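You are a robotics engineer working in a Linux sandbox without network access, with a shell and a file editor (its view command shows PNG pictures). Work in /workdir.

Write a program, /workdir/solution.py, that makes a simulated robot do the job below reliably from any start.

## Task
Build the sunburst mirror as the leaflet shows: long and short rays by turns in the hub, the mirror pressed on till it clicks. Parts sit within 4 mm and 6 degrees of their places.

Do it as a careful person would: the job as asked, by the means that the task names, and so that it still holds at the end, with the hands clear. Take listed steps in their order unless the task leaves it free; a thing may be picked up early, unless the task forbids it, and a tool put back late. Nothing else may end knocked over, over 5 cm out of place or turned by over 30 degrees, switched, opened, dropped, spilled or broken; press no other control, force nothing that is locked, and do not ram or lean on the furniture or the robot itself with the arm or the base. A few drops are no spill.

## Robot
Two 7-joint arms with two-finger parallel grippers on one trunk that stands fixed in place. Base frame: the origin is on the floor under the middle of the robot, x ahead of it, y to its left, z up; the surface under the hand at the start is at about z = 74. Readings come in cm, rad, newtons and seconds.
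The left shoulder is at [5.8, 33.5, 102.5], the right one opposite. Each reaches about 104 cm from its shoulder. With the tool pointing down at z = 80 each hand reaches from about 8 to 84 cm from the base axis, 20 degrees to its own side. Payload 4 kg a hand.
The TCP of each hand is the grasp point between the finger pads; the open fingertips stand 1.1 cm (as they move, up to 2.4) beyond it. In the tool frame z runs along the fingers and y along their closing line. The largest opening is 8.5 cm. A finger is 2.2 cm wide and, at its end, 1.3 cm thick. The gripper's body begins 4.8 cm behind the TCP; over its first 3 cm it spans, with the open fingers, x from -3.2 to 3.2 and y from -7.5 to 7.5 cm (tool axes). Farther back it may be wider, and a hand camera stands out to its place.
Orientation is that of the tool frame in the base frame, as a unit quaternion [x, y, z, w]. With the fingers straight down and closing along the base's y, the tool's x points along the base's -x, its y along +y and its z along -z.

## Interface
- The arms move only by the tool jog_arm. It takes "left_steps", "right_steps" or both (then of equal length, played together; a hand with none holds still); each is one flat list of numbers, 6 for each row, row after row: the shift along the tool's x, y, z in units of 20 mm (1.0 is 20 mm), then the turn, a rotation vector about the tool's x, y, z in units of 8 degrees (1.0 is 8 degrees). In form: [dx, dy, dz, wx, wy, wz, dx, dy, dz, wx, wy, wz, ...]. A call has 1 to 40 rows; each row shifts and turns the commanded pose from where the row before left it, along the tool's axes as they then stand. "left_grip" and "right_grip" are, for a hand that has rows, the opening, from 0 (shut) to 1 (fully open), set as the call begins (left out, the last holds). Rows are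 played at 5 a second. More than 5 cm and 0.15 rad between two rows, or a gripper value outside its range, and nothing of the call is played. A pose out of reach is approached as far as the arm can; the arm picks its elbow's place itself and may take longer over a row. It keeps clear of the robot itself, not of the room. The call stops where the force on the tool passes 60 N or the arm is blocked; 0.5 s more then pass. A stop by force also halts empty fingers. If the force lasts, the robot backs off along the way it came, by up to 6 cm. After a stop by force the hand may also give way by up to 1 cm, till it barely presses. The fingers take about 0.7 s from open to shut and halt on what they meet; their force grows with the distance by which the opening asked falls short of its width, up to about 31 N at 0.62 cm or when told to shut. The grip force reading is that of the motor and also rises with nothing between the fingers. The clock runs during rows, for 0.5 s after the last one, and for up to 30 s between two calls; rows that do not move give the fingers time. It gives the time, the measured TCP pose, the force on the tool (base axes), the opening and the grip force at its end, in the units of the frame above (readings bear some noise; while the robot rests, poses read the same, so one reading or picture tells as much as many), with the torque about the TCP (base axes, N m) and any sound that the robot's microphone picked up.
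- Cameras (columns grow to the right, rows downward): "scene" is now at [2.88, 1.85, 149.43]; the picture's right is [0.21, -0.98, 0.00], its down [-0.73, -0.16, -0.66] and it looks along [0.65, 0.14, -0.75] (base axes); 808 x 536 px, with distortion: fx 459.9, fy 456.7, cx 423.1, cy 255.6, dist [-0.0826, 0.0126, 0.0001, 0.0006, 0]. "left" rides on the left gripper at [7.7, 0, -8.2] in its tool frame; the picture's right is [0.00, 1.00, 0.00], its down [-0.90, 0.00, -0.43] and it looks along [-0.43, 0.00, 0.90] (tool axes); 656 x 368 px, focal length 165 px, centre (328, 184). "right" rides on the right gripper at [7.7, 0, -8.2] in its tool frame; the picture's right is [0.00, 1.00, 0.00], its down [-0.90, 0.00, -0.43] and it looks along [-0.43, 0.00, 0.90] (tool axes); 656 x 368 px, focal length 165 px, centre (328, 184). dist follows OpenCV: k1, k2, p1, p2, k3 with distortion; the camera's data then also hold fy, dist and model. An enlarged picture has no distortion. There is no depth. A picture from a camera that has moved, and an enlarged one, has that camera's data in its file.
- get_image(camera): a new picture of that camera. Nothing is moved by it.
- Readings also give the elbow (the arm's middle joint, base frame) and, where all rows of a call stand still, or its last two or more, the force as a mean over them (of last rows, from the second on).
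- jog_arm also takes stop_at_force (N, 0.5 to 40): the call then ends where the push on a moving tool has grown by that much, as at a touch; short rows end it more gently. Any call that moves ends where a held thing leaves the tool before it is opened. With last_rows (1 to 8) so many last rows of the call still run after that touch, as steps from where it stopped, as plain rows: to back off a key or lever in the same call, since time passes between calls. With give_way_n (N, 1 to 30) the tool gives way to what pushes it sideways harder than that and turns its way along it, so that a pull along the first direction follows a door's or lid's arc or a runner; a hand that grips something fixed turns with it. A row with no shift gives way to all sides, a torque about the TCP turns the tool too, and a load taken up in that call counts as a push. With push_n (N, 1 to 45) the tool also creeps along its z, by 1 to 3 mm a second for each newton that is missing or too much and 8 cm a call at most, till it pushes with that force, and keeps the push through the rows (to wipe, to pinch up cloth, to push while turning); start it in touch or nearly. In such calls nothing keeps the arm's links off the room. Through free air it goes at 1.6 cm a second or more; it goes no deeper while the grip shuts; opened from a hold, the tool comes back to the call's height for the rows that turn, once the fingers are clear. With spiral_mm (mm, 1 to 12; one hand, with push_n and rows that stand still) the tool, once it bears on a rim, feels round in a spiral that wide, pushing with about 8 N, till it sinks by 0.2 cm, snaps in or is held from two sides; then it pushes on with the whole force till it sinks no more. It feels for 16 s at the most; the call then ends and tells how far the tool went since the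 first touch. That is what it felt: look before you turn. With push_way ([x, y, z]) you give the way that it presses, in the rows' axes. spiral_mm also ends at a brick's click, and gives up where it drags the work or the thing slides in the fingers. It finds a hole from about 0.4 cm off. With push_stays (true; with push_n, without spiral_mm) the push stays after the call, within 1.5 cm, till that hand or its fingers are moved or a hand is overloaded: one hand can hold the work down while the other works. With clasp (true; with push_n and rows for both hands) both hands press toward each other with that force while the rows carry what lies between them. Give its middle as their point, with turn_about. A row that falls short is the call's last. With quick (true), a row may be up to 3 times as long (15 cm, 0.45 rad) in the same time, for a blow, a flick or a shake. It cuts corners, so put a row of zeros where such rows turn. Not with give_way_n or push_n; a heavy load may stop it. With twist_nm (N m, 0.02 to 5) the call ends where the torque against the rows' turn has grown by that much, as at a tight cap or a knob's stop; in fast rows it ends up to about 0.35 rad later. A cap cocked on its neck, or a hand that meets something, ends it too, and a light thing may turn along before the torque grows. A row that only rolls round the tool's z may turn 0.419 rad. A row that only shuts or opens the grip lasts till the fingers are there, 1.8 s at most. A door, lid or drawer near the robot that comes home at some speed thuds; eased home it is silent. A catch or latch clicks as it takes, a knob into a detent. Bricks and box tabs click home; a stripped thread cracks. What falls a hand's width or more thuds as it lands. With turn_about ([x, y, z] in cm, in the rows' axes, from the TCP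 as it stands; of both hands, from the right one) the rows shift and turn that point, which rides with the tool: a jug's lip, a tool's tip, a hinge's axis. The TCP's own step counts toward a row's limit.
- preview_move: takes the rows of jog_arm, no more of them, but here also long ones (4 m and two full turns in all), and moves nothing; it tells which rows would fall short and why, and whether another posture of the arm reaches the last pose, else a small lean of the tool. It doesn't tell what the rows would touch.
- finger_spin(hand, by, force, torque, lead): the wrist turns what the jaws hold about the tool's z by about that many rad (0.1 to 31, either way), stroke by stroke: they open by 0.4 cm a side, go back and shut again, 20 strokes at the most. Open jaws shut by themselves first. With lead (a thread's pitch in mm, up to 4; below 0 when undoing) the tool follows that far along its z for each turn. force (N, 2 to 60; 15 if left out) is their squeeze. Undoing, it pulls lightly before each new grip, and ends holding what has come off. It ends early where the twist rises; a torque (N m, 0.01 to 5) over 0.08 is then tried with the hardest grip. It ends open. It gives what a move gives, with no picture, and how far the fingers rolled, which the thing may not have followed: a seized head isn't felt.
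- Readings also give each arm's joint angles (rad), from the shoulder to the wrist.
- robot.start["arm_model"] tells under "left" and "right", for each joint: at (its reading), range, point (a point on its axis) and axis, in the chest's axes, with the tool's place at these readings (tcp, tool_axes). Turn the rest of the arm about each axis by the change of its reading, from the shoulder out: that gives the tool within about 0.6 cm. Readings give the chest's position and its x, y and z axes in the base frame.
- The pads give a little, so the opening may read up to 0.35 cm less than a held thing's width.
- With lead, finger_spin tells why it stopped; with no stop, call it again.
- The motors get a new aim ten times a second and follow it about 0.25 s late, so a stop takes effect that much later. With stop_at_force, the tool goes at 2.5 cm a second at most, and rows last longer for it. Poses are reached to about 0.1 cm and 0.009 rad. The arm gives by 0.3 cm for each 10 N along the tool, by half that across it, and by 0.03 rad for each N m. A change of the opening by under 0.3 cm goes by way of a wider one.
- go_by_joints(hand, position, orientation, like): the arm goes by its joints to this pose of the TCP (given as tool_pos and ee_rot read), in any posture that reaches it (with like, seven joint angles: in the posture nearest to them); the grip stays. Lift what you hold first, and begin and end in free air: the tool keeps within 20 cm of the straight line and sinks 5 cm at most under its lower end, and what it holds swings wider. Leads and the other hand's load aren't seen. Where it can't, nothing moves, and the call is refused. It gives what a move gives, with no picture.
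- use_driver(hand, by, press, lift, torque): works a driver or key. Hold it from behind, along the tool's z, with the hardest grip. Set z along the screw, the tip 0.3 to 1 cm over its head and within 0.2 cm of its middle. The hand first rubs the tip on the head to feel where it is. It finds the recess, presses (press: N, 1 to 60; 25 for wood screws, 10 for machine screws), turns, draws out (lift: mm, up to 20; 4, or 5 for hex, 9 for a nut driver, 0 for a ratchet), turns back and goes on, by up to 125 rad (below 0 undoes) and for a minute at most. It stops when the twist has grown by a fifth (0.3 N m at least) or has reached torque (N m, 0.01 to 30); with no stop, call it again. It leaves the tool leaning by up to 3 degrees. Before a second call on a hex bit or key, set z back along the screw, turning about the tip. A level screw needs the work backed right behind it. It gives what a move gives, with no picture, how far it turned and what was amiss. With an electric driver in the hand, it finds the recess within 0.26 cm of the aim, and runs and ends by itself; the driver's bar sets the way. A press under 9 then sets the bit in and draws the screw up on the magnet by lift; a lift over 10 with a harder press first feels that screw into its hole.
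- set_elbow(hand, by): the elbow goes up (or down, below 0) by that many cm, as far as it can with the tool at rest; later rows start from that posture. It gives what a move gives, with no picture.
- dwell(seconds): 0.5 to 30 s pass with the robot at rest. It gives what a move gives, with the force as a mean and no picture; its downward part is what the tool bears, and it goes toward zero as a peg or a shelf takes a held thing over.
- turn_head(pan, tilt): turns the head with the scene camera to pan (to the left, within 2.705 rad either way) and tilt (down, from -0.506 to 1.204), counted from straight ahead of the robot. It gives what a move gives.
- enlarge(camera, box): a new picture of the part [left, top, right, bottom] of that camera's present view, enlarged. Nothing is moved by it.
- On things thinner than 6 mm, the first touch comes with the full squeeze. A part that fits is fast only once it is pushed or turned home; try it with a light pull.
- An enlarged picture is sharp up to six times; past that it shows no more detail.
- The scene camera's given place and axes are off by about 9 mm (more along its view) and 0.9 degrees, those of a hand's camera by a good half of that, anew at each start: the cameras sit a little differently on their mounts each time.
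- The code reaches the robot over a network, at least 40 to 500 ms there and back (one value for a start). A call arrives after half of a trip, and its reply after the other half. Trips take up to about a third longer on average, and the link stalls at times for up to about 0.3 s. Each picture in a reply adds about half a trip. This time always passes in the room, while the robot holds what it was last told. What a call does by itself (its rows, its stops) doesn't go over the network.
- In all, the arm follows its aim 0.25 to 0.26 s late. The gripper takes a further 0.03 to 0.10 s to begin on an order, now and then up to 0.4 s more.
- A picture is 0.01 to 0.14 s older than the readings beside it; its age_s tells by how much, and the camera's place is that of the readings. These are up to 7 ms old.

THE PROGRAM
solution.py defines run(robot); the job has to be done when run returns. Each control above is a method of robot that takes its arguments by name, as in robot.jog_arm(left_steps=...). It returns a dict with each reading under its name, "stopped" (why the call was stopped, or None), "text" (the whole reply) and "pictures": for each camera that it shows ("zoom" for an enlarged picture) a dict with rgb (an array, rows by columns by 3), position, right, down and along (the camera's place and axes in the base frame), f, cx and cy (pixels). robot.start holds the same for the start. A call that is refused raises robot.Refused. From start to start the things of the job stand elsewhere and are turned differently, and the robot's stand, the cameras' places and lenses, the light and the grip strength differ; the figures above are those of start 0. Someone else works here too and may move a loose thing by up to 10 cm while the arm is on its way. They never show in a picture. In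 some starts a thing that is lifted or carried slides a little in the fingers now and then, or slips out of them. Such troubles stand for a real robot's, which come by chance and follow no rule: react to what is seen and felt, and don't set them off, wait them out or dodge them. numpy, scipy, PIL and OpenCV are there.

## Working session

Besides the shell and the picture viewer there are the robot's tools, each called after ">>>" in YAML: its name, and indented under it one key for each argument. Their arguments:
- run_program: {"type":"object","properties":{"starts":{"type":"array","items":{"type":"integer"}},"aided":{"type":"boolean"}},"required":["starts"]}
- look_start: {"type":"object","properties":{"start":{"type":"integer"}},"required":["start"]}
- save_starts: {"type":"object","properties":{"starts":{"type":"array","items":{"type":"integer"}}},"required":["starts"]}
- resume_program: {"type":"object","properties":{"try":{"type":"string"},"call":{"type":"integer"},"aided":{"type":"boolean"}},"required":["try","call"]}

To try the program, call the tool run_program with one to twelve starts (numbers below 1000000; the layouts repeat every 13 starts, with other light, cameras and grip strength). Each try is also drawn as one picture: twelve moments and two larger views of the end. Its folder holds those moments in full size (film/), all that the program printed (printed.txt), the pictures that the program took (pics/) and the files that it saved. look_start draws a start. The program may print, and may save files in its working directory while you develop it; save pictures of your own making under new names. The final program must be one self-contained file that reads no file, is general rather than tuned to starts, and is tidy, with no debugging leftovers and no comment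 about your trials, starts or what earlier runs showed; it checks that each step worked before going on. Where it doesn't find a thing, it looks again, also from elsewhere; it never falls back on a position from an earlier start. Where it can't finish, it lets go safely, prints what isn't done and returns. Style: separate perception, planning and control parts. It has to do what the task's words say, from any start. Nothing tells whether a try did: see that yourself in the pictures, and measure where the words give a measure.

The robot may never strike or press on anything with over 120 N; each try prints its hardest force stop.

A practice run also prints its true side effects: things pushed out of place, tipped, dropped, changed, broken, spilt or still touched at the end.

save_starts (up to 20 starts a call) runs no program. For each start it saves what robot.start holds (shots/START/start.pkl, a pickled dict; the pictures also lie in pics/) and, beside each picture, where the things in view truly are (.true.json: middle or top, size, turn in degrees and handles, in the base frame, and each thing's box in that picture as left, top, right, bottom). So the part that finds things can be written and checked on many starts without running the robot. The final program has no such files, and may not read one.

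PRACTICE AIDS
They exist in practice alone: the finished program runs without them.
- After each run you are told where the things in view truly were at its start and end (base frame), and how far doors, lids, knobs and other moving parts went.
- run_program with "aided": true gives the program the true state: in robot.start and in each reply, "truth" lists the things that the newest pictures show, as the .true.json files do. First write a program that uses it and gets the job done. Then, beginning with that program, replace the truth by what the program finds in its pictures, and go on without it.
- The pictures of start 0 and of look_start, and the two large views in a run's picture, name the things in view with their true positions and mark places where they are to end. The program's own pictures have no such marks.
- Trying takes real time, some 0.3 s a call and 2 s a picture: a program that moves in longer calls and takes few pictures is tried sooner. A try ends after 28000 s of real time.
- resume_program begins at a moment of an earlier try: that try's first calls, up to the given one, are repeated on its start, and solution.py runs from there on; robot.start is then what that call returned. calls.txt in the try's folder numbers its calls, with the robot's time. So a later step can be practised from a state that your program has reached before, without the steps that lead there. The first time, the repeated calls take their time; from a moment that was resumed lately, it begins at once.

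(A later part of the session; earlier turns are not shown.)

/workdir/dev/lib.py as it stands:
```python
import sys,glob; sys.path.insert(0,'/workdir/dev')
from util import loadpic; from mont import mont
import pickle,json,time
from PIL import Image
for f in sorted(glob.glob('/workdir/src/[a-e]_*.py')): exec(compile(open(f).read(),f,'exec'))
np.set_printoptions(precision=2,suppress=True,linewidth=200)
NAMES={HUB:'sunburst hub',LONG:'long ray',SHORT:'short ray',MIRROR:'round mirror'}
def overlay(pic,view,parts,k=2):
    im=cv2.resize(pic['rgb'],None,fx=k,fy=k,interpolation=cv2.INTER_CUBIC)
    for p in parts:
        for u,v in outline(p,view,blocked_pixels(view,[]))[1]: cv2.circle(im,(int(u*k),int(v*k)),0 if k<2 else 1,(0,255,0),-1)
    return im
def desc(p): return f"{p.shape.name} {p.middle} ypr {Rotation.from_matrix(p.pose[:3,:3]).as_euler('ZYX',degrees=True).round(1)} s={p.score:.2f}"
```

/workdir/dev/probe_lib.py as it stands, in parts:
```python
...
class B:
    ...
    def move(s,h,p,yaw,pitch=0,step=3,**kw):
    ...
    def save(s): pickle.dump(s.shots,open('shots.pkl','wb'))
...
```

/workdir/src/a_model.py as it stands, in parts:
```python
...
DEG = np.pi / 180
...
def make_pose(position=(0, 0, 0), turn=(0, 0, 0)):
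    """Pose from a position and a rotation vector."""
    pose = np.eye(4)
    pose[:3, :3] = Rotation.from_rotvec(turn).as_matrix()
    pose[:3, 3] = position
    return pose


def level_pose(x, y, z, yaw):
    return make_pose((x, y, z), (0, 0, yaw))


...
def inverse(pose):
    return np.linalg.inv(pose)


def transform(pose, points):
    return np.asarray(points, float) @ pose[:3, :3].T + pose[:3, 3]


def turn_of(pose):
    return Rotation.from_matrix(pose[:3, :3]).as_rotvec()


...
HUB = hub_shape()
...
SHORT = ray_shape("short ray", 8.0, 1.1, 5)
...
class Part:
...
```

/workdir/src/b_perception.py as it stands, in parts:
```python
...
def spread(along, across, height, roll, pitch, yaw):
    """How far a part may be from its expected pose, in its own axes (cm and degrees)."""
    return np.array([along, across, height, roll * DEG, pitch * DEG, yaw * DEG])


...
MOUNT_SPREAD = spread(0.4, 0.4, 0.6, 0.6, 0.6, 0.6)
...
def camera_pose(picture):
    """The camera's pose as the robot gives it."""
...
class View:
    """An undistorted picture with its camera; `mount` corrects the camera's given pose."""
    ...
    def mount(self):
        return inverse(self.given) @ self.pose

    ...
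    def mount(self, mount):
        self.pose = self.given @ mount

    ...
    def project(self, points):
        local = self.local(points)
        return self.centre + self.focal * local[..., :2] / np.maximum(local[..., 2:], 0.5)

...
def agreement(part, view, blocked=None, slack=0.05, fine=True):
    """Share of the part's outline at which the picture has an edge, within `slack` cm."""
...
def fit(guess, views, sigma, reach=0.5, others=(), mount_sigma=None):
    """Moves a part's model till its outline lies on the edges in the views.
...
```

```bash
cd /workdir && sed -e 's/ el \[[^]]*\]//' -e 's/\["stopped.*//' runs/007_start0/printed.txt | cut -c1-260 | head -100
```

```text
move err [0.   0.06 0.  ] [-0.004 -0.002 -0.   ] right [35.0, -49.94, 95.0] q [-1.494, 0.539, -1.374, 1.965, 0.586, 1.133, 3.021] F [-0.9, 0.3, 0.5] w 8.52 0.1 None 3.1 []
move err [-0.11  0.    0.12] [0.    0.004 0.002] left [54.89, 19.0, 100.12] q [-0.222, 0.691, -0.963, 1.299, 0.555, 1.429, 2.44] F [0.6, 0.1, 0.3] w 8.5 0.1 None 4.9 []
acc [-0.02  0.06 -0.1 ]
acc [-0.02  0.05 -0.1 ]
acc [-0.09  0.05  0.  ]
acc [-0.12  0.03 -0.09]
acc [-0.12  0.02 -0.09]
acc [-0.2   0.02 -0.09]
acc [-0.2   0.03 -0.09]
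acc [-0.2   0.03 -0.09]
move err [ 0.011  0.028 -0.14 ] [-0.001  0.002 -0.001] left [65.68, 10.03, 83.66] q [0.429, 0.97, 0.155, 0.984, -0.136, 1.196, -1.543] F [0.7, 0.1, 0.3] w 8.5 0.0 None 19.0 []
move err [-0.031 -0.086  0.09 ] [0.   0.   0.01] left [64.39, 12.5, 83.89] q [0.244, 0.929, -0.204, 1.086, 0.18, 1.141, -0.084] F [0.8, 0.4, -0.1] w 8.5 0.0 None 22.4 []
move err [-0.02   0.192 -0.14 ] [0.002 0.001 0.001] left [67.02, 13.95, 83.66] q [0.094, 1.031, -0.534, 0.97, 0.48, 1.244, 1.396] F [0.7, -0.6, -1.0] w 8.5 0.1 None 25.7 []
move err [ 0.003 -0.195  0.121] [ 0.003  0.002 -0.008] left [67.01, 13.48, 83.33] q [-0.068, 1.121, -0.681, 0.897, 0.314, 1.276, 1.564] F [0.4, 0.0, 0.3] w 8.5 0.1 None 27.2 []
CAL hub [66.39 11.89 75.77] ypr [-17.2  -0.    0. ] s=0.97 [-0.129  0.205  1.528] [-0.002 -0.006 -0.009] {'name': 'sunburst hub', 'centre': [66.3, 11.9, 75.9], 'size': [9.6, 9.6, 2.2], 'yaw': -18.0, 'tilt': 0, 'foot_top_z': [74.8, 77.0]}
move err [ 0.094  0.117 -0.02 ] [-0.004 -0.002  0.005] left [65.02, 32.92, 85.43] q [-0.208, 0.883, -0.435, 1.197, 0.367, 1.141, 1.075] F [0.2, -0.2, 0.1] w 8.5 0.1 None 31.3 []
move err [-0.046 -0.033 -0.04 ] [ 0.002 -0.001 -0.005] left [64.88, 32.77, 81.41] q [-0.201, 0.925, -0.414, 1.25, 0.384, 1.042, 1.045] F [1.3, 0.9, -0.9] w 8.5 0.1 None 32.7 []
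RAY long ray [64.97 32.91 75.5 ] ypr [105.2  -0.    0. ] s=0.95
grip 3.2 left [64.9, 32.76, 81.44] q [-0.201, 0.925, -0.414, 1.25, 0.384, 1.044, 1.045] F [-0.1, -1.0, -0.3] w 3.21 0.0 None 34.5 []
move err [-0.029  0.038  0.069] [-0.001 -0.002 -0.002] left [64.97, 32.85, 77.52] q [-0.194, 0.981, -0.394, 1.271, 0.401, 0.967, 1.033] F [0.1, -0.7, -0.3] w 3.21 0.0 None 37.0 []
grip 0 left [64.99, 32.87, 77.57] q [-0.195, 0.979, -0.396, 1.271, 0.401, 0.967, 1.033] F [-0.5, -0.1, 0.4] w 1.41 30.8 None 38.3 []
rel [0, 0, 3.5] {} left [65.13, 32.85, 81.03] q [-0.199, 0.934, -0.41, 1.243, 0.382, 1.04, 1.049] F [0.0, -0.5, -0.6] w 1.41 30.6 None 40.2 []
HELD long ray [65.11 32.89 78.96] ypr [105.2  -0.    0. ] s=0.00 long ray [65.14 32.98 78.87] ypr [105.8  -0.8   0.4] s=0.93
move err [-0.165 -0.012  0.051] [-0.003  0.002  0.002] left [62.67, 18.49, 81.18] q [0.065, 0.904, -0.351, 1.283, 0.311, 1.0, 0.641] F [0.3, 0.7, -0.3] w 1.41 30.4 None 42.3 []
move err [ 0.075  0.048 -0.119] [0.003 0.001 0.002] left [62.91, 18.55, 79.21] q [0.063, 0.937, -0.356, 1.286, 0.339, 0.967, 0.623] F [1.0, 0.0, -1.2] w 1.41 30.8 None 43.2 []
HOVER long ray [62.89 18.68 77.14] ypr [117.2  -3.7  -0.2] s=0.87 hub [66.42 11.87 75.75] ypr [-17.2  -0.    0. ] s=0.98 [0.121 0.011 1.331] [-0.002 -0.063 -0.01 ]
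move err [-0.115 -0.112 -0.023] [-0.006  0.     0.003] left [62.73, 18.48, 79.2] q [0.016, 0.92, -0.386, 1.344, 0.316, 0.892, 0.644] F [0.4, -0.2, -1.0] w 1.41 31.0 None 44.5 []
HOVER long ray [62.76 18.52 77.21] ypr [117.7  -1.8   0.4] s=0.88 hub [66.4  11.9  75.74] ypr [-17.2   0.    0.1] s=0.97 [-0.024  0.147  1.597] [ 0.008 -0.031 -0.001]
move err [-0.054 -0.034  1.522] [-0.001 -0.024  0.001] left [62.73, 18.6, 78.65] q [0.009, 0.923, -0.384, 1.361, 0.318, 0.864, 0.646] F [-0.4, 0.9, 0.7] w 1.41 30.8 stopped in row 6 (left hand): the force on the tool changed by as much as was asked; the comman
DOWN long ray [62.78 18.61 76.61] ypr [117.8  -0.7   0.1] s=0.89 [0.03  0.076 1.097] [ 0.002 -0.012 -0.   ]
grip 2.6 left [62.74, 18.6, 78.67] q [0.009, 0.923, -0.384, 1.36, 0.318, 0.864, 0.646] F [-0.1, -0.3, -0.4] w 2.59 0.0 None 48.4 []
rel [0, 0, 5] {} left [62.73, 18.68, 83.51] q [-0.002, 0.852, -0.405, 1.333, 0.293, 0.956, 0.658] F [-0.5, -1.1, 0.5] w 2.59 0.2 None 49.8 []
{'name': 'long ray', 'centre': [62.9, 18.6, 75.8], 'size': [11.4, 2.6, 2.0], 'yaw': 117.0, 'tilt': 0, 'foot_top_z': [74.8, 76.7]} {'name': 'sunburst hub', 'centre': [66.3, 11.9, 75.9], 'size': [9.6, 9.6, 2.2], 'yaw': -18.0, 'tilt': 0, 'foot_top_z': [74.8, 77.0
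move err [-0.16 -0.04  0.07] [-0.006 -0.006 -0.007] left [34.84, 49.96, 95.07] q [-0.246, 0.178, 0.346, 2.005, -0.082, 0.967, -0.944] F [-0.2, 0.3, -0.4] w 2.59 0.1 None 54.9 []
move err [ 0.13 -0.08  0.03] [-0.002  0.001  0.005] right [55.13, -10.08, 95.03] q [0.209, 0.665, -0.417, 1.281, 0.269, 1.248, -0.138] F [0.9, 0.7, 0.3] w 8.52 0.2 None 59.5 []
move err [-3.689 -7.685  3.871] [0.012 0.114 0.032] right [61.13, 3.14, 88.2] q [0.569, 1.335, -0.321, 0.051, 0.311, 1.946, -0.023] F [-0.1, 0.2, 0.0] w 8.52 0.2 None 62.0 []
move err [-3.753 -3.947  2.362] [ 0.035 -0.094  0.875] right [63.82, 6.34, 86.1] q [0.625, 1.365, -0.012, 0.021, 0.082, 1.826, 0.714] F [-0.9, 0.3, -0.4] w 8.52 0.1 None 68.2 []
move err [-1.526 -7.027  2.252] [-0.102 -0.037 -2.19 ] right [63.79, 6.56, 85.99] q [0.623, 1.361, 0.014, 0.031, 0.044, 1.817, 0.583] F [0.6, 0.8, 0.0] w 8.52 0.1 None 70.0 []
CAL hub [66.27 12.04 75.8 ] ypr [-16.8   0.   -0. ] s=0.95 [ 0.398  0.29  -1.227] [-0.01   0.007 -0.016] {'name': 'sunburst hub', 'centre': [66.3, 11.9, 75.9], 'size': [9.6, 9.6, 2.2], 'yaw': -18.0, 'tilt': 0, 'foot_top_z': [74.8, 77.0]}
move err [ 0.023  0.025 -0.07 ] [ 0.001  0.007 -0.005] right [56.2, 2.18, 85.38] q [0.55, 0.89, -0.122, 1.103, 0.096, 1.152, 1.049] F [0.1, 0.1, -0.8] w 8.52 0.1 None 74.0 []
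move err [-0.057 -0.075 -0.1  ] [ 0.002 -0.004  0.005] right [56.12, 2.08, 81.35] q [0.557, 0.939, -0.115, 1.141, 0.106, 1.072, 1.028] F [0.9, 0.6, 0.3] w 8.52 0.1 None 75.4 []
RAY short ray [56.07  2.76 75.5 ] ypr [-81.2  -0.   -0. ] s=0.79
grip 3.2 right [56.11, 2.11, 81.42] q [0.557, 0.937, -0.115, 1.141, 0.106, 1.072, 1.03] F [0.0, 0.2, -0.8] w 3.24 0.0 None 77.4 []
move err [-0.003 -0.027 -0.05 ] [ 0.002 -0.004  0.001] right [56.15, 2.19, 77.4] q [0.557, 0.993, -0.117, 1.162, 0.119, 0.995, 1.038] F [0.6, -0.3, -0.3] w 3.24 0.1 None 79.9 []
grip 0 right [56.15, 2.21, 77.4] q [0.555, 0.995, -0.119, 1.161, 0.12, 0.997, 1.045] F [0.3, 0.1, 0.3] w 1.38 31.0 None 81.2 []
rel [0, 0, 3.5] {} right [56.3, 2.23, 80.99] q [0.552, 0.946, -0.126, 1.138, 0.119, 1.065, 1.049] F [-0.2, 0.1, -0.2] w 1.38 30.5 None 83.1 []
HELD short ray [56.22  2.78 79.09] ypr [-81.2  -0.    0.2] s=0.00 short ray [56.25  2.37 78.64] ypr [-80.2  -1.2   0.1] s=0.74
move err [-0.16   0.054  0.137] [-0.004  0.004  0.002] right [64.38, 6.25, 81.48] q [0.578, 1.182, -0.03, 0.581, 0.017, 1.36, 0.674] F [-0.2, -0.3, 1.0] w 1.38 31.0 None 85.1 []
move err [0.09  0.034 0.037] [ 0.004 -0.     0.003] right [64.63, 6.23, 79.58] q [0.574, 1.216, -0.031, 0.565, 0.016, 1.347, 0.677] F [-0.1, -0.7, -1.6] w 1.38 30.5 None 86.1 []
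HOVER short ray [64.64  6.42 77.24] ypr [-106.7   -1.2   -0.3] s=0.69 hub [66.26 12.03 75.8 ] ypr [-16.8   0.   -0. ] s=0.93 [-0.043  0.053  1.647] [-0.005 -0.021  0.002]
move err [ 0.025 -0.158 -0.034] [-0.002  0.001 -0.002] right [64.55, 5.99, 79.51] q [0.564, 1.183, -0.038, 0.644, 0.012, 1.281, 0.684] F [-0.2, -0.1, -0.7] w 1.38 30.5 None 87.8 []
HOVER short ray [64.54  6.18 77.08] ypr [-106.6   -2.4    0.1] s=0.74 hub [66.26 12.03 75.81] ypr [-16.8   0.   -0. ] s=0.94 [0.223 0.035 1.405] [ 0.002 -0.041  0.002]
move err [-0.019 -0.048  1.158] [-0.    -0.02  -0.002] right [64.52, 6.04, 78.79] q [0.555, 1.175, -0.047, 0.691, 0.005, 1.229, 0.691] F [-0.9, 0.3, 0.4] w 1.38 30.8 stopped in row 6 (right hand): the force on the tool changed by as much as was asked; the comm
DOWN short ray [64.57  6.26 76.38] ypr [-106.4   -1.9    0.5] s=0.73 [0.137 0.03  0.74 ] [ 0.008 -0.032  0.006]
grip 2.6 right [64.52, 6.04, 78.78] q [0.555, 1.175, -0.047, 0.691, 0.005, 1.229, 0.691] F [1.1, -0.2, 0.3] w 2.58 0.1 None 91.5 []
rel [0, 0, 5] {} right [64.4, 6.12, 83.72] q [0.559, 1.127, -0.049, 0.635, 0.007, 1.333, 0.686] F [-0.3, -0.3, -0.1] w 2.58 0.0 None 92.8 []
{'name': 'short ray', 'centre': [64.7, 6.5, 77.0], 'size': [8.0, 2.2, 2.0], 'yaw': -108.0, 'tilt': 18, 'foot_top_z': [74.8, 79.1]} {'name': 'sunburst hub', 'centre': [66.3, 11.9, 75.9], 'size': [9.6, 9.6, 2.2], 'yaw': -18.0, 'tilt': 0, 'foot_top_z': [74.8, 77.
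move err [-0.06 -0.06  0.21] [0.003 0.002 0.004] right [61.94, -14.56, 84.21] q [0.382, 0.993, 0.103, 0.93, -0.033, 1.412, 0.288] F [0.0, -0.9, -0.9] w 8.47 0.1 None 95.5 []
move err [-0.06 -0.06 -0.11] [0.001 0.001 0.002] right [60.84, -15.56, 82.49] q [0.377, 0.977, 0.101, 1.026, -0.03, 1.332, 0.295] F [-0.2, -0.5, -0.3] w 8.47 0.1 None 96.8 []
MIR mirror [ 62.95 -14.41  75.6 ] ypr [-167.3    0.    -0. ] s=0.95
move err [-0.023  0.119 -0.033] [-0.007 -0.01  -0.006] right [63.24, -14.08, 80.18] q [0.384, 1.086, 0.103, 0.866, -0.028, 1.395, 0.288] F [0.3, 0.2, 0.2] w 8.47 0.0 None 98.2 []
move err [ 0.077 -0.051 -0.093] [0.    0.003 0.002] right [63.34, -14.25, 77.12] q [0.375, 1.115, 0.098, 0.902, -0.035, 1.318, 0.286] F [0.2, 0.8, -1.3] w 8.47 0.0 None 100.3 []
grip 0 right [63.34, -14.24, 77.14] q [0.375, 1.114, 0.096, 0.902, -0.037, 1.318, 0.286] F [-0.6, -0.2, -0.3] w 5.81 30.6 None 102.1 []
rel [0, 0, 4] {} right [63.43, -14.31, 81.29] q [0.374, 1.065, 0.096, 0.873, -0.031, 1.396, 0.288] F [-0.5, -0.2, 0.1] w 5.81 30.9 None 103.8 []
HELD mirror [ 63.04 -14.48  79.75] ypr [-167.4    0.1    0. ] s=0.00 mirror [ 63.16 -14.5   79.94] ypr [-167.4   -0.2   -0.2] s=0.88
rel [ 3.105 26.52  -1.631] {} right [64.89, -0.55, 80.33] q [0.51, 1.443, 0.108, 0.028, -0.094, 1.857, 0.093] F [0.1, -0.5, -0.2] w 5.81 30.2 None 106.3 []
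HOV mirror [64.59 -0.76 78.82] ypr [-167.4    0.9   -0.3] s=0.97 hub [66.24 11.96 75.81] ypr [-16.8  -0.   -0. ] s=0.81
rel [ 1.661 12.777 -0.511] {} right [64.8, -0.25, 80.33] q [0.513, 1.449, 0.108, 0.021, -0.094, 1.861, 0.087] F [-0.3, 0.2, 0.1] w 5.81 30.6 None 108.0 []
HOV mirror [64.5  -0.43 78.8 ] ypr [-167.4    1.7   -0.5] s=0.96 hub [66.25 11.99 75.81] ypr [-16.8  -0.   -0. ] s=0.80
rel [0, 0, -1.6] {'stop_at_force': 4} right [64.84, -0.29, 78.93] q [0.517, 1.421, 0.101, 0.131, -0.087, 1.778, 0.094] F [-1.0, -0.6, 0.8] w 5.81 30.4 None 111.2 []
PRESS mirror [64.46 -0.45 77.39] ypr [-167.4    0.4   -0.5] s=0.00 mirror [64.49 -0.46 77.35] ypr [-167.4    2.5   -1.3] s=0.94
rel [0, 0, -1.6] {'stop_at_force': 8} right [64.82, -0.27, 78.83] q [0.517, 1.424, 0.101, 0.122, -0.086, 1.782, 0.098] F [0.1, 0.4, -0.2] w 5.81 30.3 stopped in row 5 (right hand): the force on the tool changed by as much as was asked; the commanded pose now l
PRESS mirror [64.44 -0.43 77.29] ypr [-167.1    0.4   -0.4] s=0.00 mirror [64.54 -0.46 77.33] ypr [-167.1    1.6   -1.1] s=0.94
rel [0, 0, -1.6] {'stop_at_force': 12} right [64.88, -0.24, 78.52] q [0.52, 1.408, 0.101, 0.168, -0.084, 1.747, 0.098] F [-0.8, -0.7, 1.1] w 5.81 30.7 stopped in row 10 (right hand): the force on the tool changed by as much as was asked; the commanded pose now
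PRESS mirror [64.51 -0.4  76.98] ypr [-167.1    0.8   -0.3] s=0.00 mirror [64.63 -0.4  77.  ] ypr [-167.1    2.5   -1. ] s=0.92
rel [0, 0, -1.6] {'stop_at_force': 16} right [64.89, -0.22, 78.52] q [0.52, 1.412, 0.101, 0.162, -0.082, 1.751, 0.098] F [-1.0, -0.8, 0.5] w 5.81 30.7 stopped in row 9 (right hand): the force on the tool changed by as much as was asked; the commanded pose now 
PRESS mirror [64.52 -0.38 76.98] ypr [-167.1    0.8   -0.3] s=0.00 mirror [64.61 -0.39 76.97] ypr [-167.1    2.4   -0.9] s=0.91
grip 8.5 right [64.81, -0.31, 78.43] q [0.522, 1.395, 0.101, 0.204, -0.082, 1.724, 0.101] F [0.4, 0.8, 0.6] w 8.52 0.1 None 120.3 []
rel [0, 0, 5] {} right [64.67, -0.33, 83.43] q [0.522, 1.396, 0.504, 0.03, -0.483, 1.897, 0.096] F [1.0, 0.0, 1.1] w 8.52 0.0 None 123.3 []
[{'name': 'sunburst hub', 'centre': [66.3, 11.9, 75.9], 'size': [9.6, 9.6, 2.2], 'yaw': -18.0, 'tilt': 0, 'foot_top_z': [74.8, 77.0]}, {'name': 'long ray', 'centre': [53.5, 27.1, 75.6], 'size': [11.4, 2.6, 2.0], 'yaw': 117.0, 'tilt': 11, 'foot_top_z': [73.9, 7
```

View /workdir/runs/007_start0/film.png

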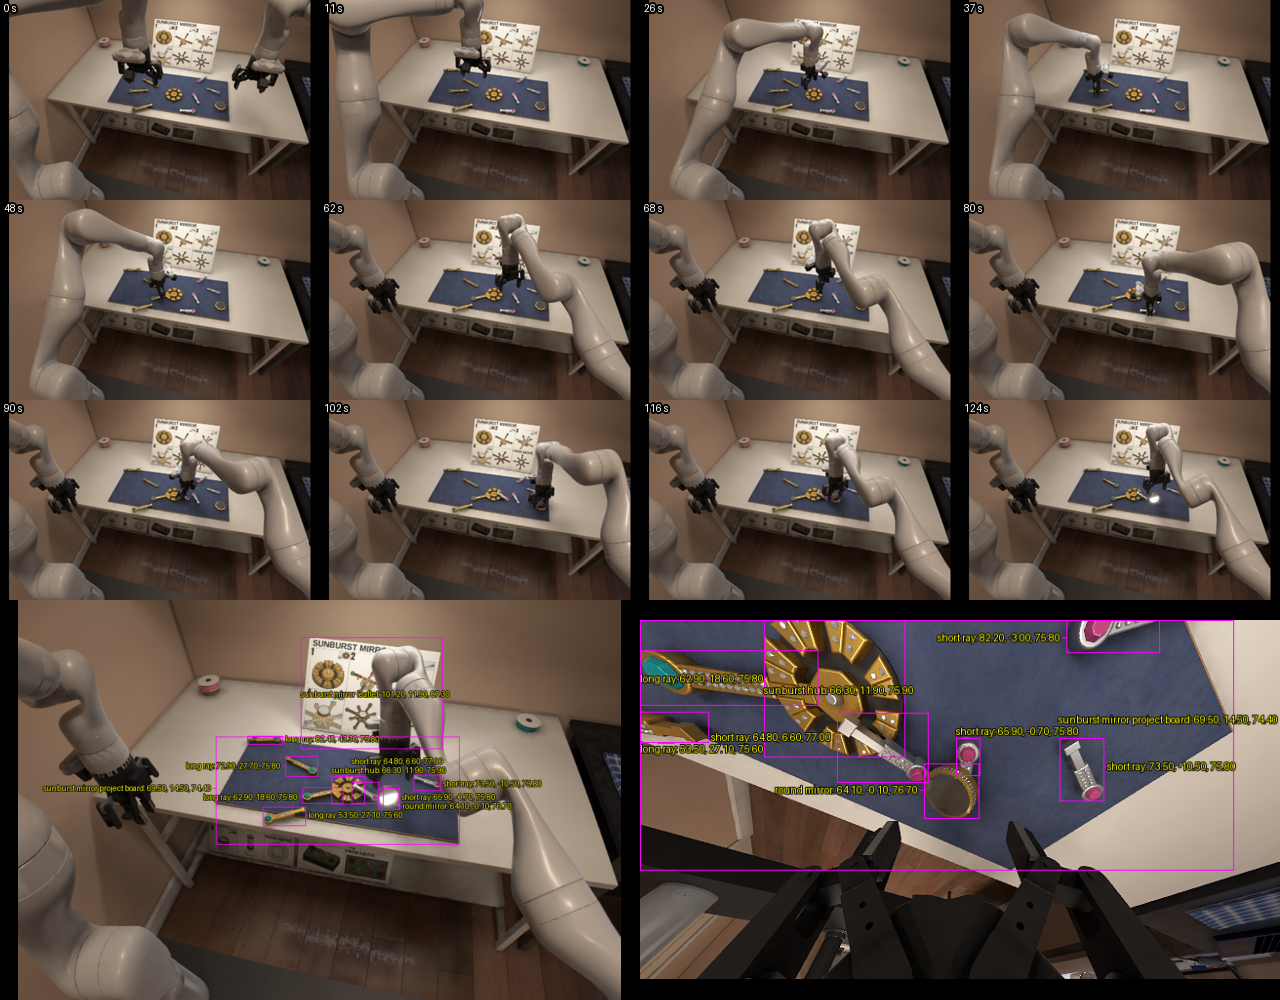

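```bash
cd /workdir && cat > dev/t_show.py <<'EOF'
exec(open('/workdir/dev/lib.py').read())
S=pickle.load(open(sys.argv[1]+'/shots.pkl','rb'))
print([(i,s['tag']) for i,s in enumerate(S)])
ids=[int(a) for a in sys.argv[2:]]
ims=[S[i]['pic']['rgb'] for i in ids]
while len(ims)%3: ims.append(ims[0]*0)
Image.fromarray(np.vstack([np.hstack(ims[i:i+3]) for i in range(0,len(ims),3)])).save('pics/m.png')
EOF
python3 dev/t_show.py runs/007_start0 6 7 9 10 12 13 20 21 24 26 27 32 33 34 35
```

```text
[(0, 'hub'), (1, 'hub'), (2, 'hub'), (3, 'hub'), (4, ''), (5, ''), (6, 'ray'), (7, 'ray open 3.2'), (8, 'around'), (9, 'closed'), (10, 'held'), (11, 'hover'), (12, 'hover'), (13, 'down'), (14, 'left'), (15, 'hub'), (16, 'hub'), (17, 'hub'), (18, ''), (19, ''), (20, 'ray'), (21, 'ray open 3.2'), (22, 'around'), (23, 'closed'), (24, 'held'), (25, 'hover'), (26, 'hover'), (27, 'down'), (28, 'left'), (29, ''), (30, ''), (31, 'mirror'), (32, 'mirror2'), (33, 'held'), (34, 'hover'), (35, 'hover'), (36, 'press'), (37, 'press'), (38, 'press'), (39, 'press'), (40, 'end')]
```

View /workdir/pics/m.png

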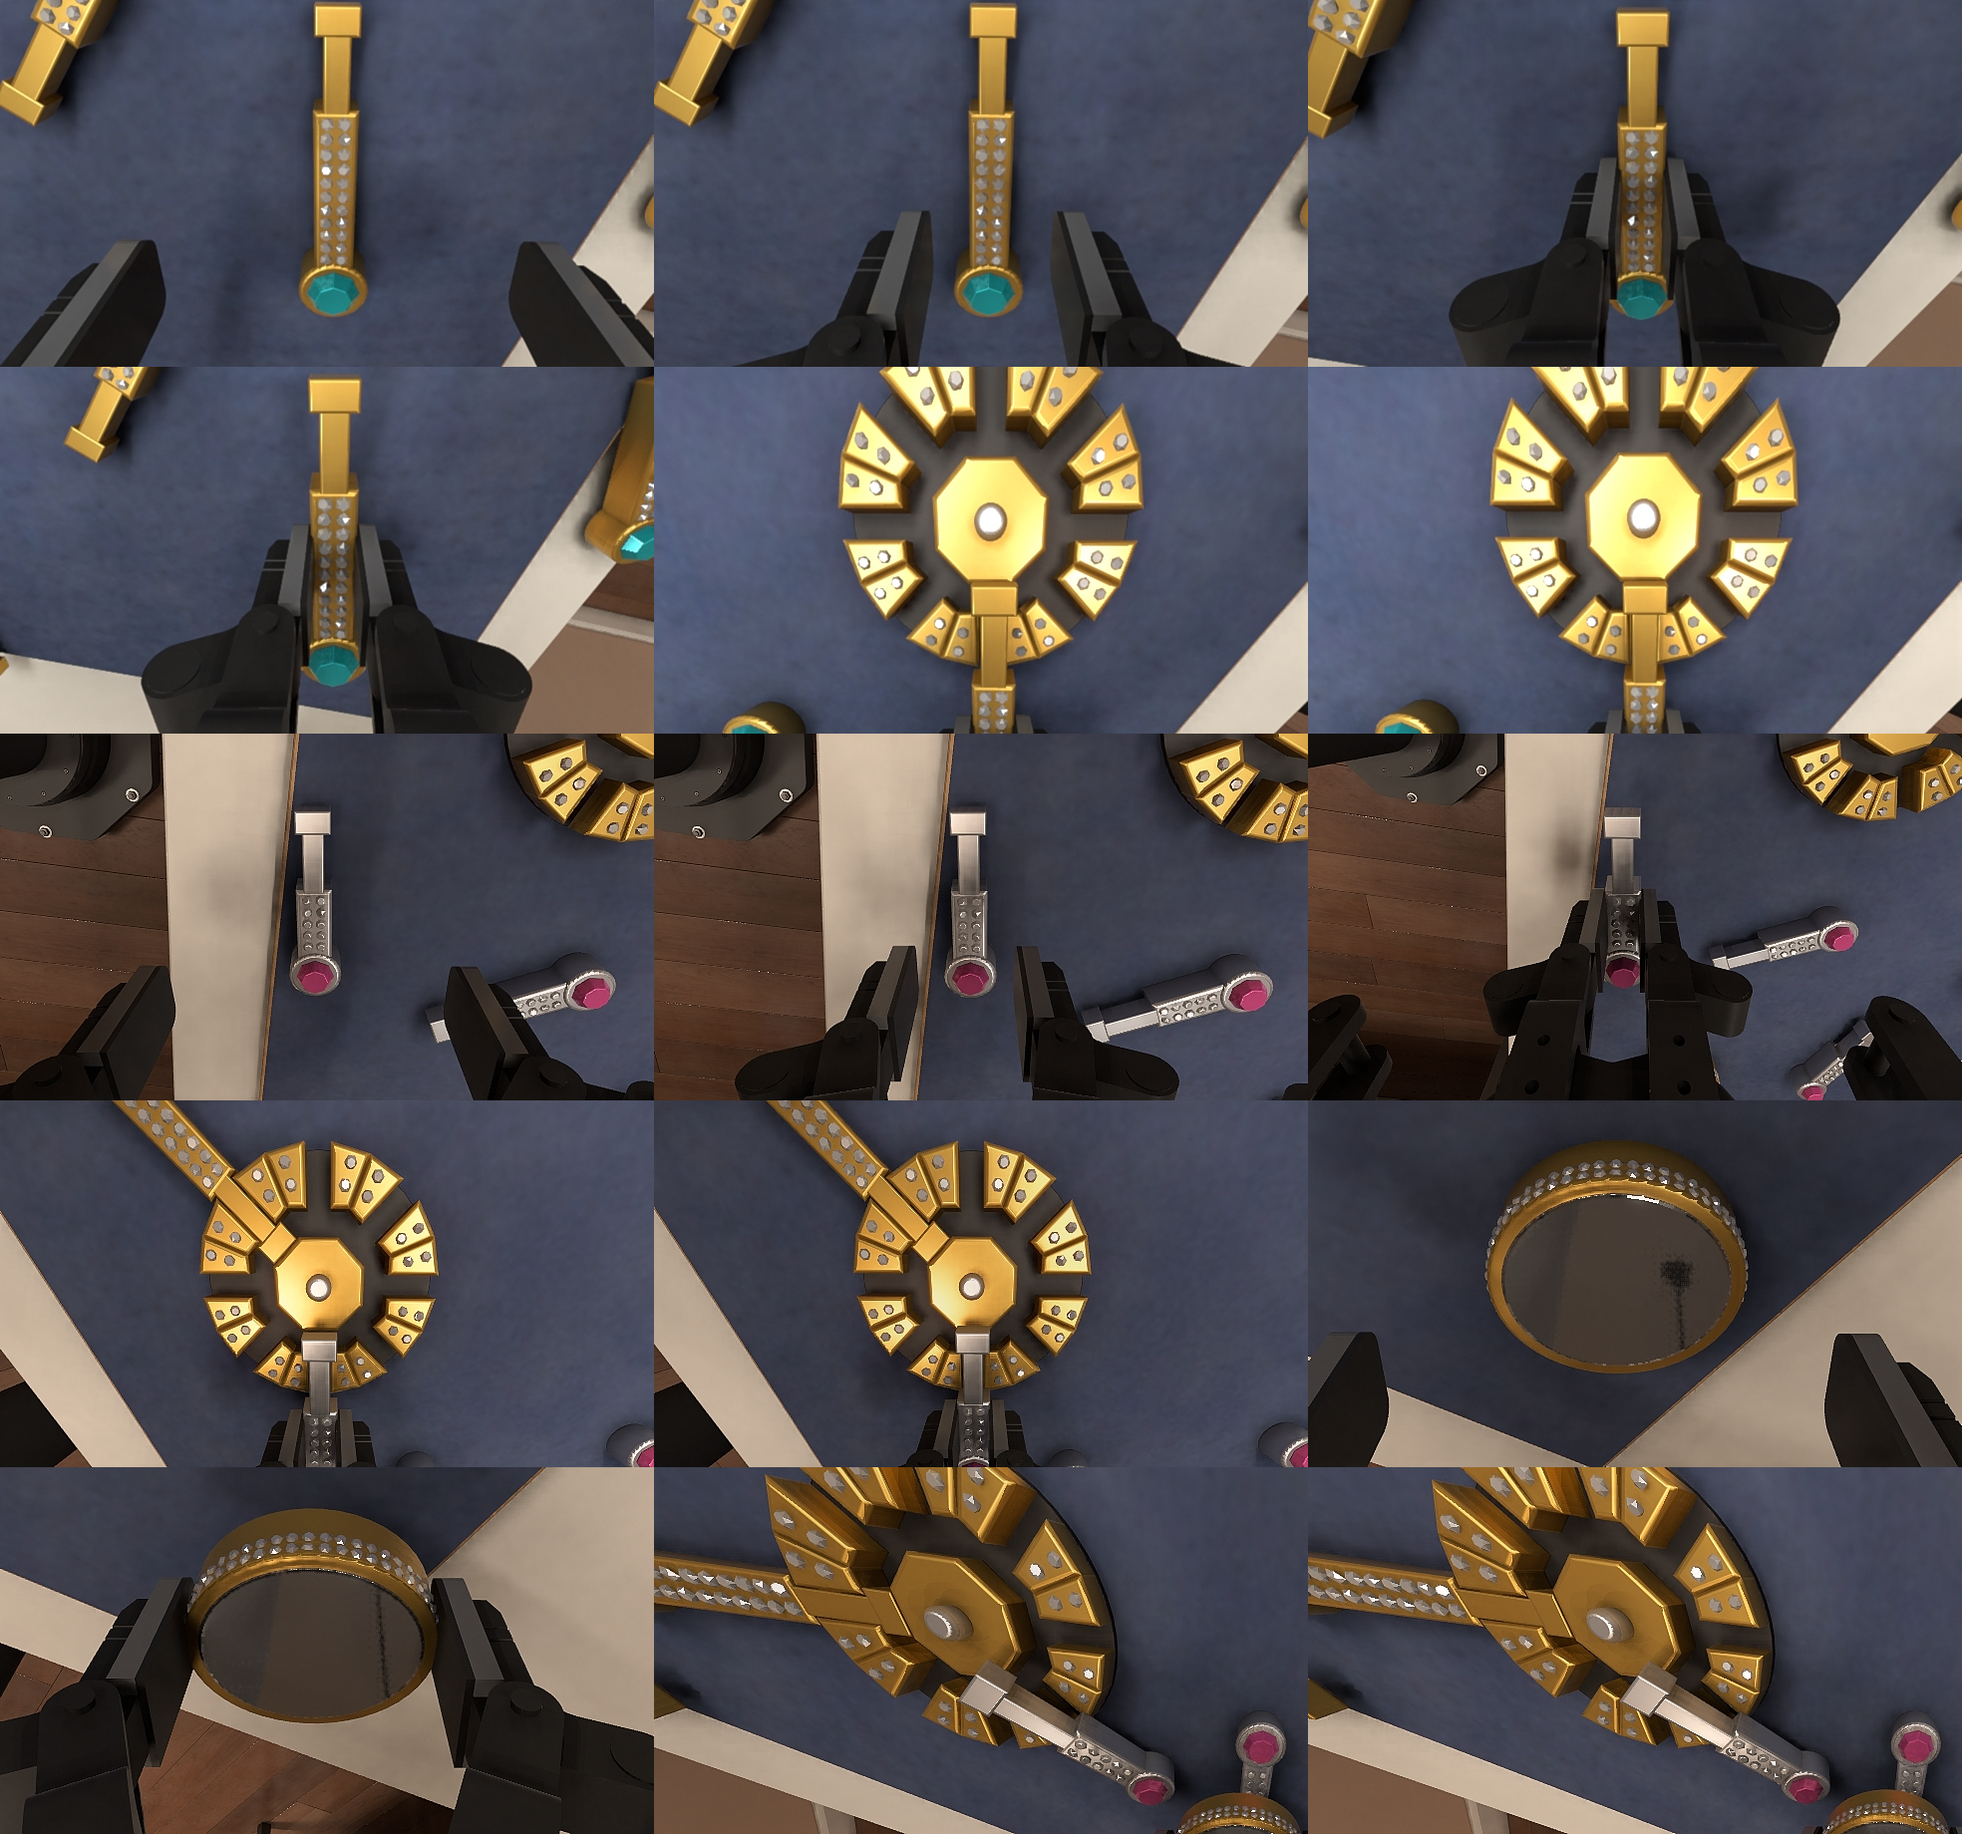

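```bash
cd /workdir && cat > dev/t_short.py <<'EOF'
exec(open('/workdir/dev/lib.py').read())
S=pickle.load(open('runs/007_start0/shots.pkl','rb'))
def tp(i):
    r=S[i]['r'];h=S[i]['hand']; T=np.eye(4); T[:3,:3]=Rotation.from_quat(r[h+'_ee_rot']).as_matrix(); T[:3,3]=r[h+'_tool_pos']; return T
def fingers(i):
    w=S[i]['r'][S[i]['hand']+'_gripper_width']
    return [transform(tp(i),[[x,s*y,z] for x in(-1.2,1.2) for y in(w/2-0.05,w/2+1.6) for z in(-5,2.5)]) for s in(1,-1)]
M=make_pose([0.398,0.29,-1.227],[-0.01,0.007,-0.016])
hub=Part(HUB,level_pose(66.3,11.9,74.8,-17*DEG))
vs=[View(S[i]['pic'],M,fingers(i)) for i in (15,16,17,20,24,26,28,34)]
for _ in range(2): h=fit(hub,vs,spread(3,3,.0001,.001,.001,30),0.3,mount_sigma=MOUNT_SPREAD*3); print(desc(h),vs[0].mount[:3,3],turn_of(vs[0].mount)*100,[round(agreement(h,v),2) for v in vs])
M=vs[0].mount
ray=Part(SHORT,level_pose(56.07,2.76,74.8,-81.2*DEG)@make_pose((-4,0,0)))
ims=[]
for i in (20,22,24):
    v=View(S[i]['pic'],M,fingers(i)); g=ray if i<24 else Part(SHORT,tp(24)@inverse(tp(23))@ray.pose)
    f=fit(g,[v],spread(3,3,.0001,.001,.001,30),0.2); print(i,desc(g),desc(f))
    if i==20: ray=f
    u,w=v.project(f.middle).astype(int); ims.append(overlay(S[i]['pic'],v,[f],4)[max(0,w*4-450):,u*4-200:u*4+200][:880])
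for i in range(0,41): print(i,(inverse(tp(i))@camera_pose(S[i]['pic']))[:3,3],end='; ')
Image.fromarray(np.hstack(ims)).save('pics/m.png')
EOF
python3 dev/t_short.py
```

```text
hub [66.32 11.87 75.8 ] ypr [-17.8   0.   -0. ] s=0.80 [ 0.56  0.44 -1.14] [-0.91 -0.26 -0.22] [0.95, 0.95, 0.95, 0.93, 0.94, 0.92, 0.9, 0.8]
hub [66.32 11.87 75.8 ] ypr [-17.8   0.   -0. ] s=0.80 [ 0.56  0.44 -1.14] [-0.91 -0.27 -0.22] [0.95, 0.95, 0.95, 0.93, 0.94, 0.92, 0.9, 0.8]
20 short ray [56.07  2.76 75.5 ] ypr [-81.2   0.    0. ] s=0.00 short ray [56.09  2.66 75.5 ] ypr [-82.1  -0.   -0. ] s=0.80
22 short ray [56.09  2.66 75.5 ] ypr [-82.1  -0.   -0. ] s=0.80 short ray [56.08  2.62 75.5 ] ypr [-82.1  -0.   -0. ] s=0.81
24 short ray [56.24  2.68 79.09] ypr [-82.1  -0.    0.2] s=0.00 short ray [56.22  2.69 79.09] ypr [-81.4  -0.    0.2] s=0.78
0 [ 7.71  0.06 -8.19]; 1 [ 7.71 -0.08 -8.19]; 2 [ 7.69 -0.03 -8.22]; 3 [ 7.54 -0.08 -8.29]; 4 [ 7.54 -0.08 -8.27]; 5 [ 7.7  -0.08 -8.21]; 6 [ 7.68 -0.1  -8.24]; 7 [ 7.68 -0.08 -8.23]; 8 [ 7.65 -0.04 -8.21]; 9 [ 7.66 -0.05 -8.21]; 10 [ 7.69 -0.07 -8.22]; 11 [ 7.7  -0.03 -8.2 ]; 12 [ 7.69 -0.07 -8.2 ]; 13 [ 7.68 -0.06 -8.21]; 14 [ 7.72 -0.01 -8.23]; 15 [ 7.7   0.   -8.14]; 16 [ 7.62  0.09 -8.09]; 17 [ 7.7  -0.04 -8.1 ]; 18 [ 7.7  -0.03 -8.08]; 19 [ 7.72 -0.01 -8.09]; 20 [ 7.78 -0.02 -8.19]; 21 [ 7.74 -0.02 -8.12]; 22 [ 7.75 -0.02 -8.13]; 23 [ 7.75 -0.05 -8.12]; 24 [ 7.74 -0.04 -8.1 ]; 25 [ 7.72 -0.06 -8.05]; 26 [ 7.72 -0.09 -8.06]; 27 [ 7.72 -0.05 -8.09]; 28 [ 7.74 -0.06 -8.24]; 29 [ 7.74 -0.06 -8.23]; 30 [ 7.72 -0.08 -8.09]; 31 [ 7.71 -0.07 -8.09]; 32 [ 7.69 -0.06 -8.12]; 33 [ 7.67 -0.05 -8.09]; 34 [ 7.69 -0.03 -8.09]; 35 [ 7.71 -0.04 -8.09]; 36 [ 7.68 -0.09 -8.09]; 37 [ 7.68 -0.03 -8.08]; 38 [ 7.72 -0.04 -8.11]; 39 [ 7.72 -0.04 -8.11]; 40 [ 7.69 -0.02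 -8.06]; 
```

View /workdir/pics/m.png

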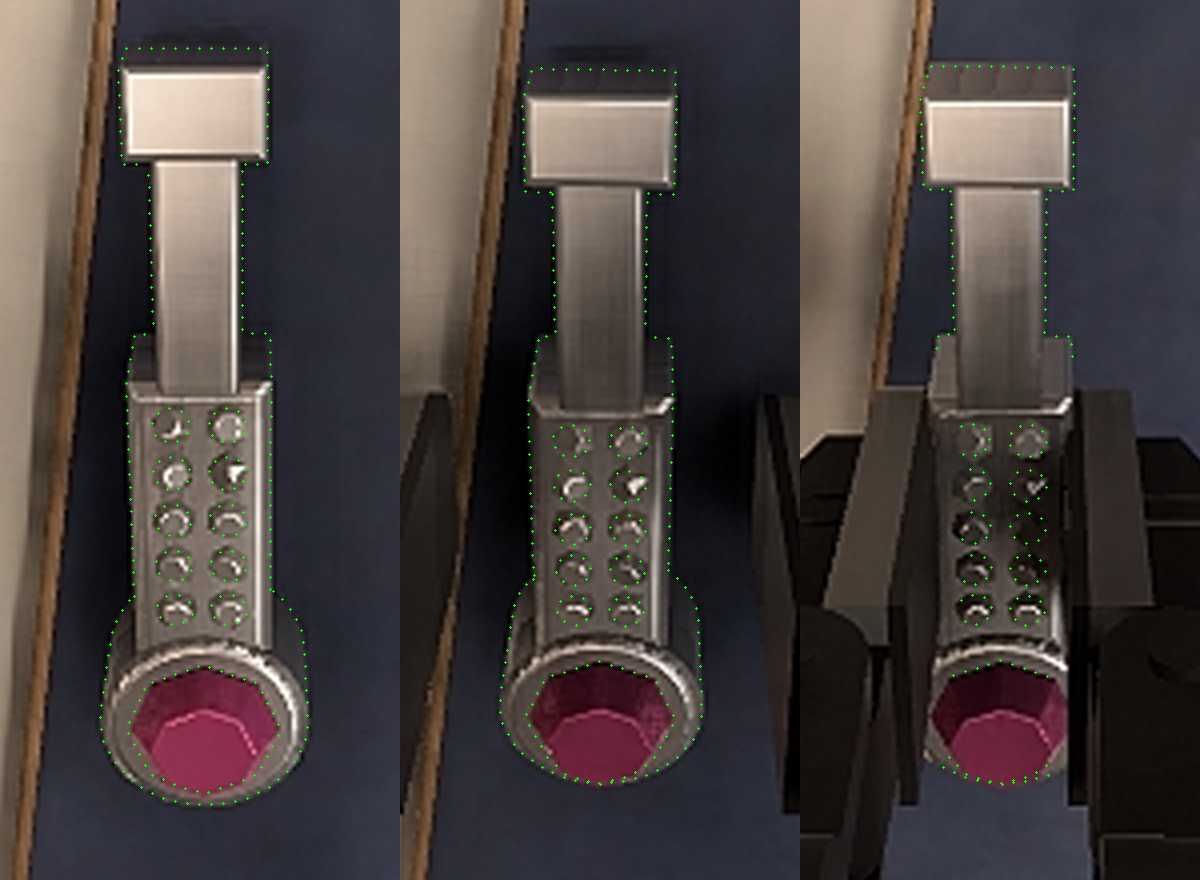

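```bash
cd /workdir && cat > dev/probe8.py <<'EOF'
def run(robot):
    b=B(robot); log=[]
    def cam(tag,cmd):
        z=robot.enlarge(camera='left',box=[300,160,356,200]); p=z['pictures']['zoom']
        log.append(dict(tag=tag,cmd=np.array(cmd,float),cam={k:p[k] for k in('position','right','down','along')},r={k:v for k,v in b.r.items() if k!='pictures'},age=p.get('age_s')))
    b.move('left',[62.8,18.5,83],-63*np.pi/180); cam('start',[0]*6)
    b.r=robot.dwell(seconds=2); cam('dwell',[0]*6)
    def step(d,n=1,hold=0,tag='s'):
        b.r=robot.jog_arm(left_steps=[float(x) for x in list(np.array(d[:3])/2/n)+list(np.array(d[3:])/8/n)]*n+[0.]*6*hold); cam(tag,d)
    for ax in range(3):
        for sg in (1,-1):
            for i in range(8):
                d=[0]*6; d[ax]=0.03*sg; step(d,tag=f'ax{ax}')
    for i in range(6):
        step([0,0,0.5,0,0,0],2,tag='z')
    for i in range(3):
        step([0,0,-3,0,0,0],2,tag='up'); step([0,0,3,0,0,0],2,tag='down')
    for d in ([2,0,0,0,0,0],[0,2,0,0,0,0],[0,0,0,0,0,8]):
        for sg in (1,-1,-1,1): step(list(sg*np.array(d)),2,tag='big')
    b.r=robot.dwell(seconds=2); cam('dwell',[0]*6)
    pickle.dump(log,open('log.pkl','wb'))
EOF
cat dev/probe_lib.py dev/probe8.py > solution.py
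```

```text
(no output)
```

>>> run_program:
  starts: [0,5]
  aided: true

```text
start 0: the program ran to its end; ended at 95 s after 150 calls; force stops 0; side effects: none; picture: runs/008_start0/film.png
truly, at the start (base frame, cm): sunburst hub middle [66.3, 11.9, 75.9], turned -18.0 degrees; long ray middle [53.5, 27.1, 75.6], turned 117.0 degrees; short ray middle [56.1, 2.7, 75.8], turned -82.0 degrees; long ray middle [64.9, 32.9, 75.8], turned 105.0 degrees; short ray middle [65.8, -0.8, 75.8], turned 29.0 degrees; long ray middle [72.9, 27.7, 75.8], turned -112.0 degrees; short ray middle [73.5, -10.5, 75.8], turned -105.0 degrees; long ray middle [82.4, 43.3, 75.8], turned -77.0 degrees; short ray middle [82.2, -3.0, 75.8], turned 139.0 degrees; round mirror middle [62.9, -14.5, 75.6], turned -165.0 degrees; sunburst mirror project board middle [69.5, 14.5, 74.4], turned -90.0 degrees
truly, at the end (base frame, cm): sunburst hub middle [66.3, 11.9, 75.9], turned -18.0 degrees; long ray middle [53.5, 27.1, 75.6], turned 117.0 degrees; short ray middle [56.1, 2.7, 75.8], turned -82.0 degrees; long ray middle [64.9, 32.9, 75.8], turned 105.0 degrees; short ray middle [65.8, -0.8, 75.8], turned 29.0 degrees; long ray middle [72.9, 27.7, 75.8], turned -112.0 degrees; short ray middle [73.5, -10.5, 75.8], turned -105.0 degrees; long ray middle [82.4, 43.3, 75.8], turned -77.0 degrees; short ray middle [82.2, -3.0, 75.8], turned 139.0 degrees; round mirror middle [62.9, -14.5, 75.6], turned -165.0 degrees; sunburst mirror project board middle [69.5, 14.5, 74.4], turned -90.0 degrees; sunburst mirror leaflet middle [101.2, 11.9, 87.3], turned -93.0 degrees
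move err [-0.07 -0.12  0.  ] [ 0.002  0.003 -0.001] left [62.73, 18.38, 83.0] q [0.072, 0.887, -0.356, 1.255, 0.314, 1.052, 0.635] el [38.32, 31.12, 129.28] F [1.0, -1.0, 0.3] w 8.5 0.0 None 3.7 []

start 5: the program ran to its end; ended at 78 s after 150 calls; force stops 0; side effects: none; picture: runs/008_start5/film.png
truly, at the start (base frame, cm): sunburst hub middle [66.4, 15.1, 75.9], turned -134.0 degrees; long ray middle [54.8, 44.0, 75.8], turned -146.0 degrees; short ray middle [54.3, -4.6, 75.8], turned -167.0 degrees; long ray middle [64.9, 29.5, 75.8], turned -149.0 degrees; short ray middle [63.3, -8.2, 75.8], turned 82.0 degrees; long ray middle [65.6, 42.3, 75.8], turned -63.0 degrees; short ray middle [71.4, 0.4, 75.8], turned -114.0 degrees; long ray middle [77.8, 27.3, 75.8], turned 97.0 degrees; short ray middle [80.9, 7.2, 75.8], turned -46.0 degrees; round mirror middle [74.8, -16.2, 75.3], turned 49.0 degrees; sunburst mirror project board middle [69.5, 19.5, 74.4], turned -90.0 degrees
truly, at the end (base frame, cm): sunburst hub middle [67.1, 21.9, 75.9], turned -137.0 degrees; long ray middle [54.8, 44.0, 75.8], turned -146.0 degrees; short ray middle [54.3, -4.6, 75.8], turned -167.0 degrees; long ray middle [64.9, 29.5, 75.8], turned -149.0 degrees; short ray middle [63.3, -8.2, 75.8], turned 82.0 degrees; long ray middle [65.6, 42.3, 75.8], turned -63.0 degrees; short ray middle [71.4, 0.4, 75.8], turned -114.0 degrees; long ray middle [77.8, 27.3, 75.8], turned 97.0 degrees; short ray middle [80.9, 7.2, 75.8], turned -46.0 degrees; round mirror middle [74.8, -16.2, 75.3], turned 49.0 degrees; sunburst mirror project board middle [69.5, 19.5, 74.4], turned -90.0 degrees; sunburst mirror leaflet middle [100.1, 11.6, 87.3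], turned -97.0 degrees
move err [-0.03 -0.01 -0.11] [-0.002 -0.003  0.003] left [62.77, 18.49, 82.89] q [0.065, 0.894, -0.37, 1.248, 0.33, 1.063, 0.632] el [38.49, 31.69, 128.7] F [-0.3, 0.0, 0.1] w 8.53 0.1 None 3.6 []
```

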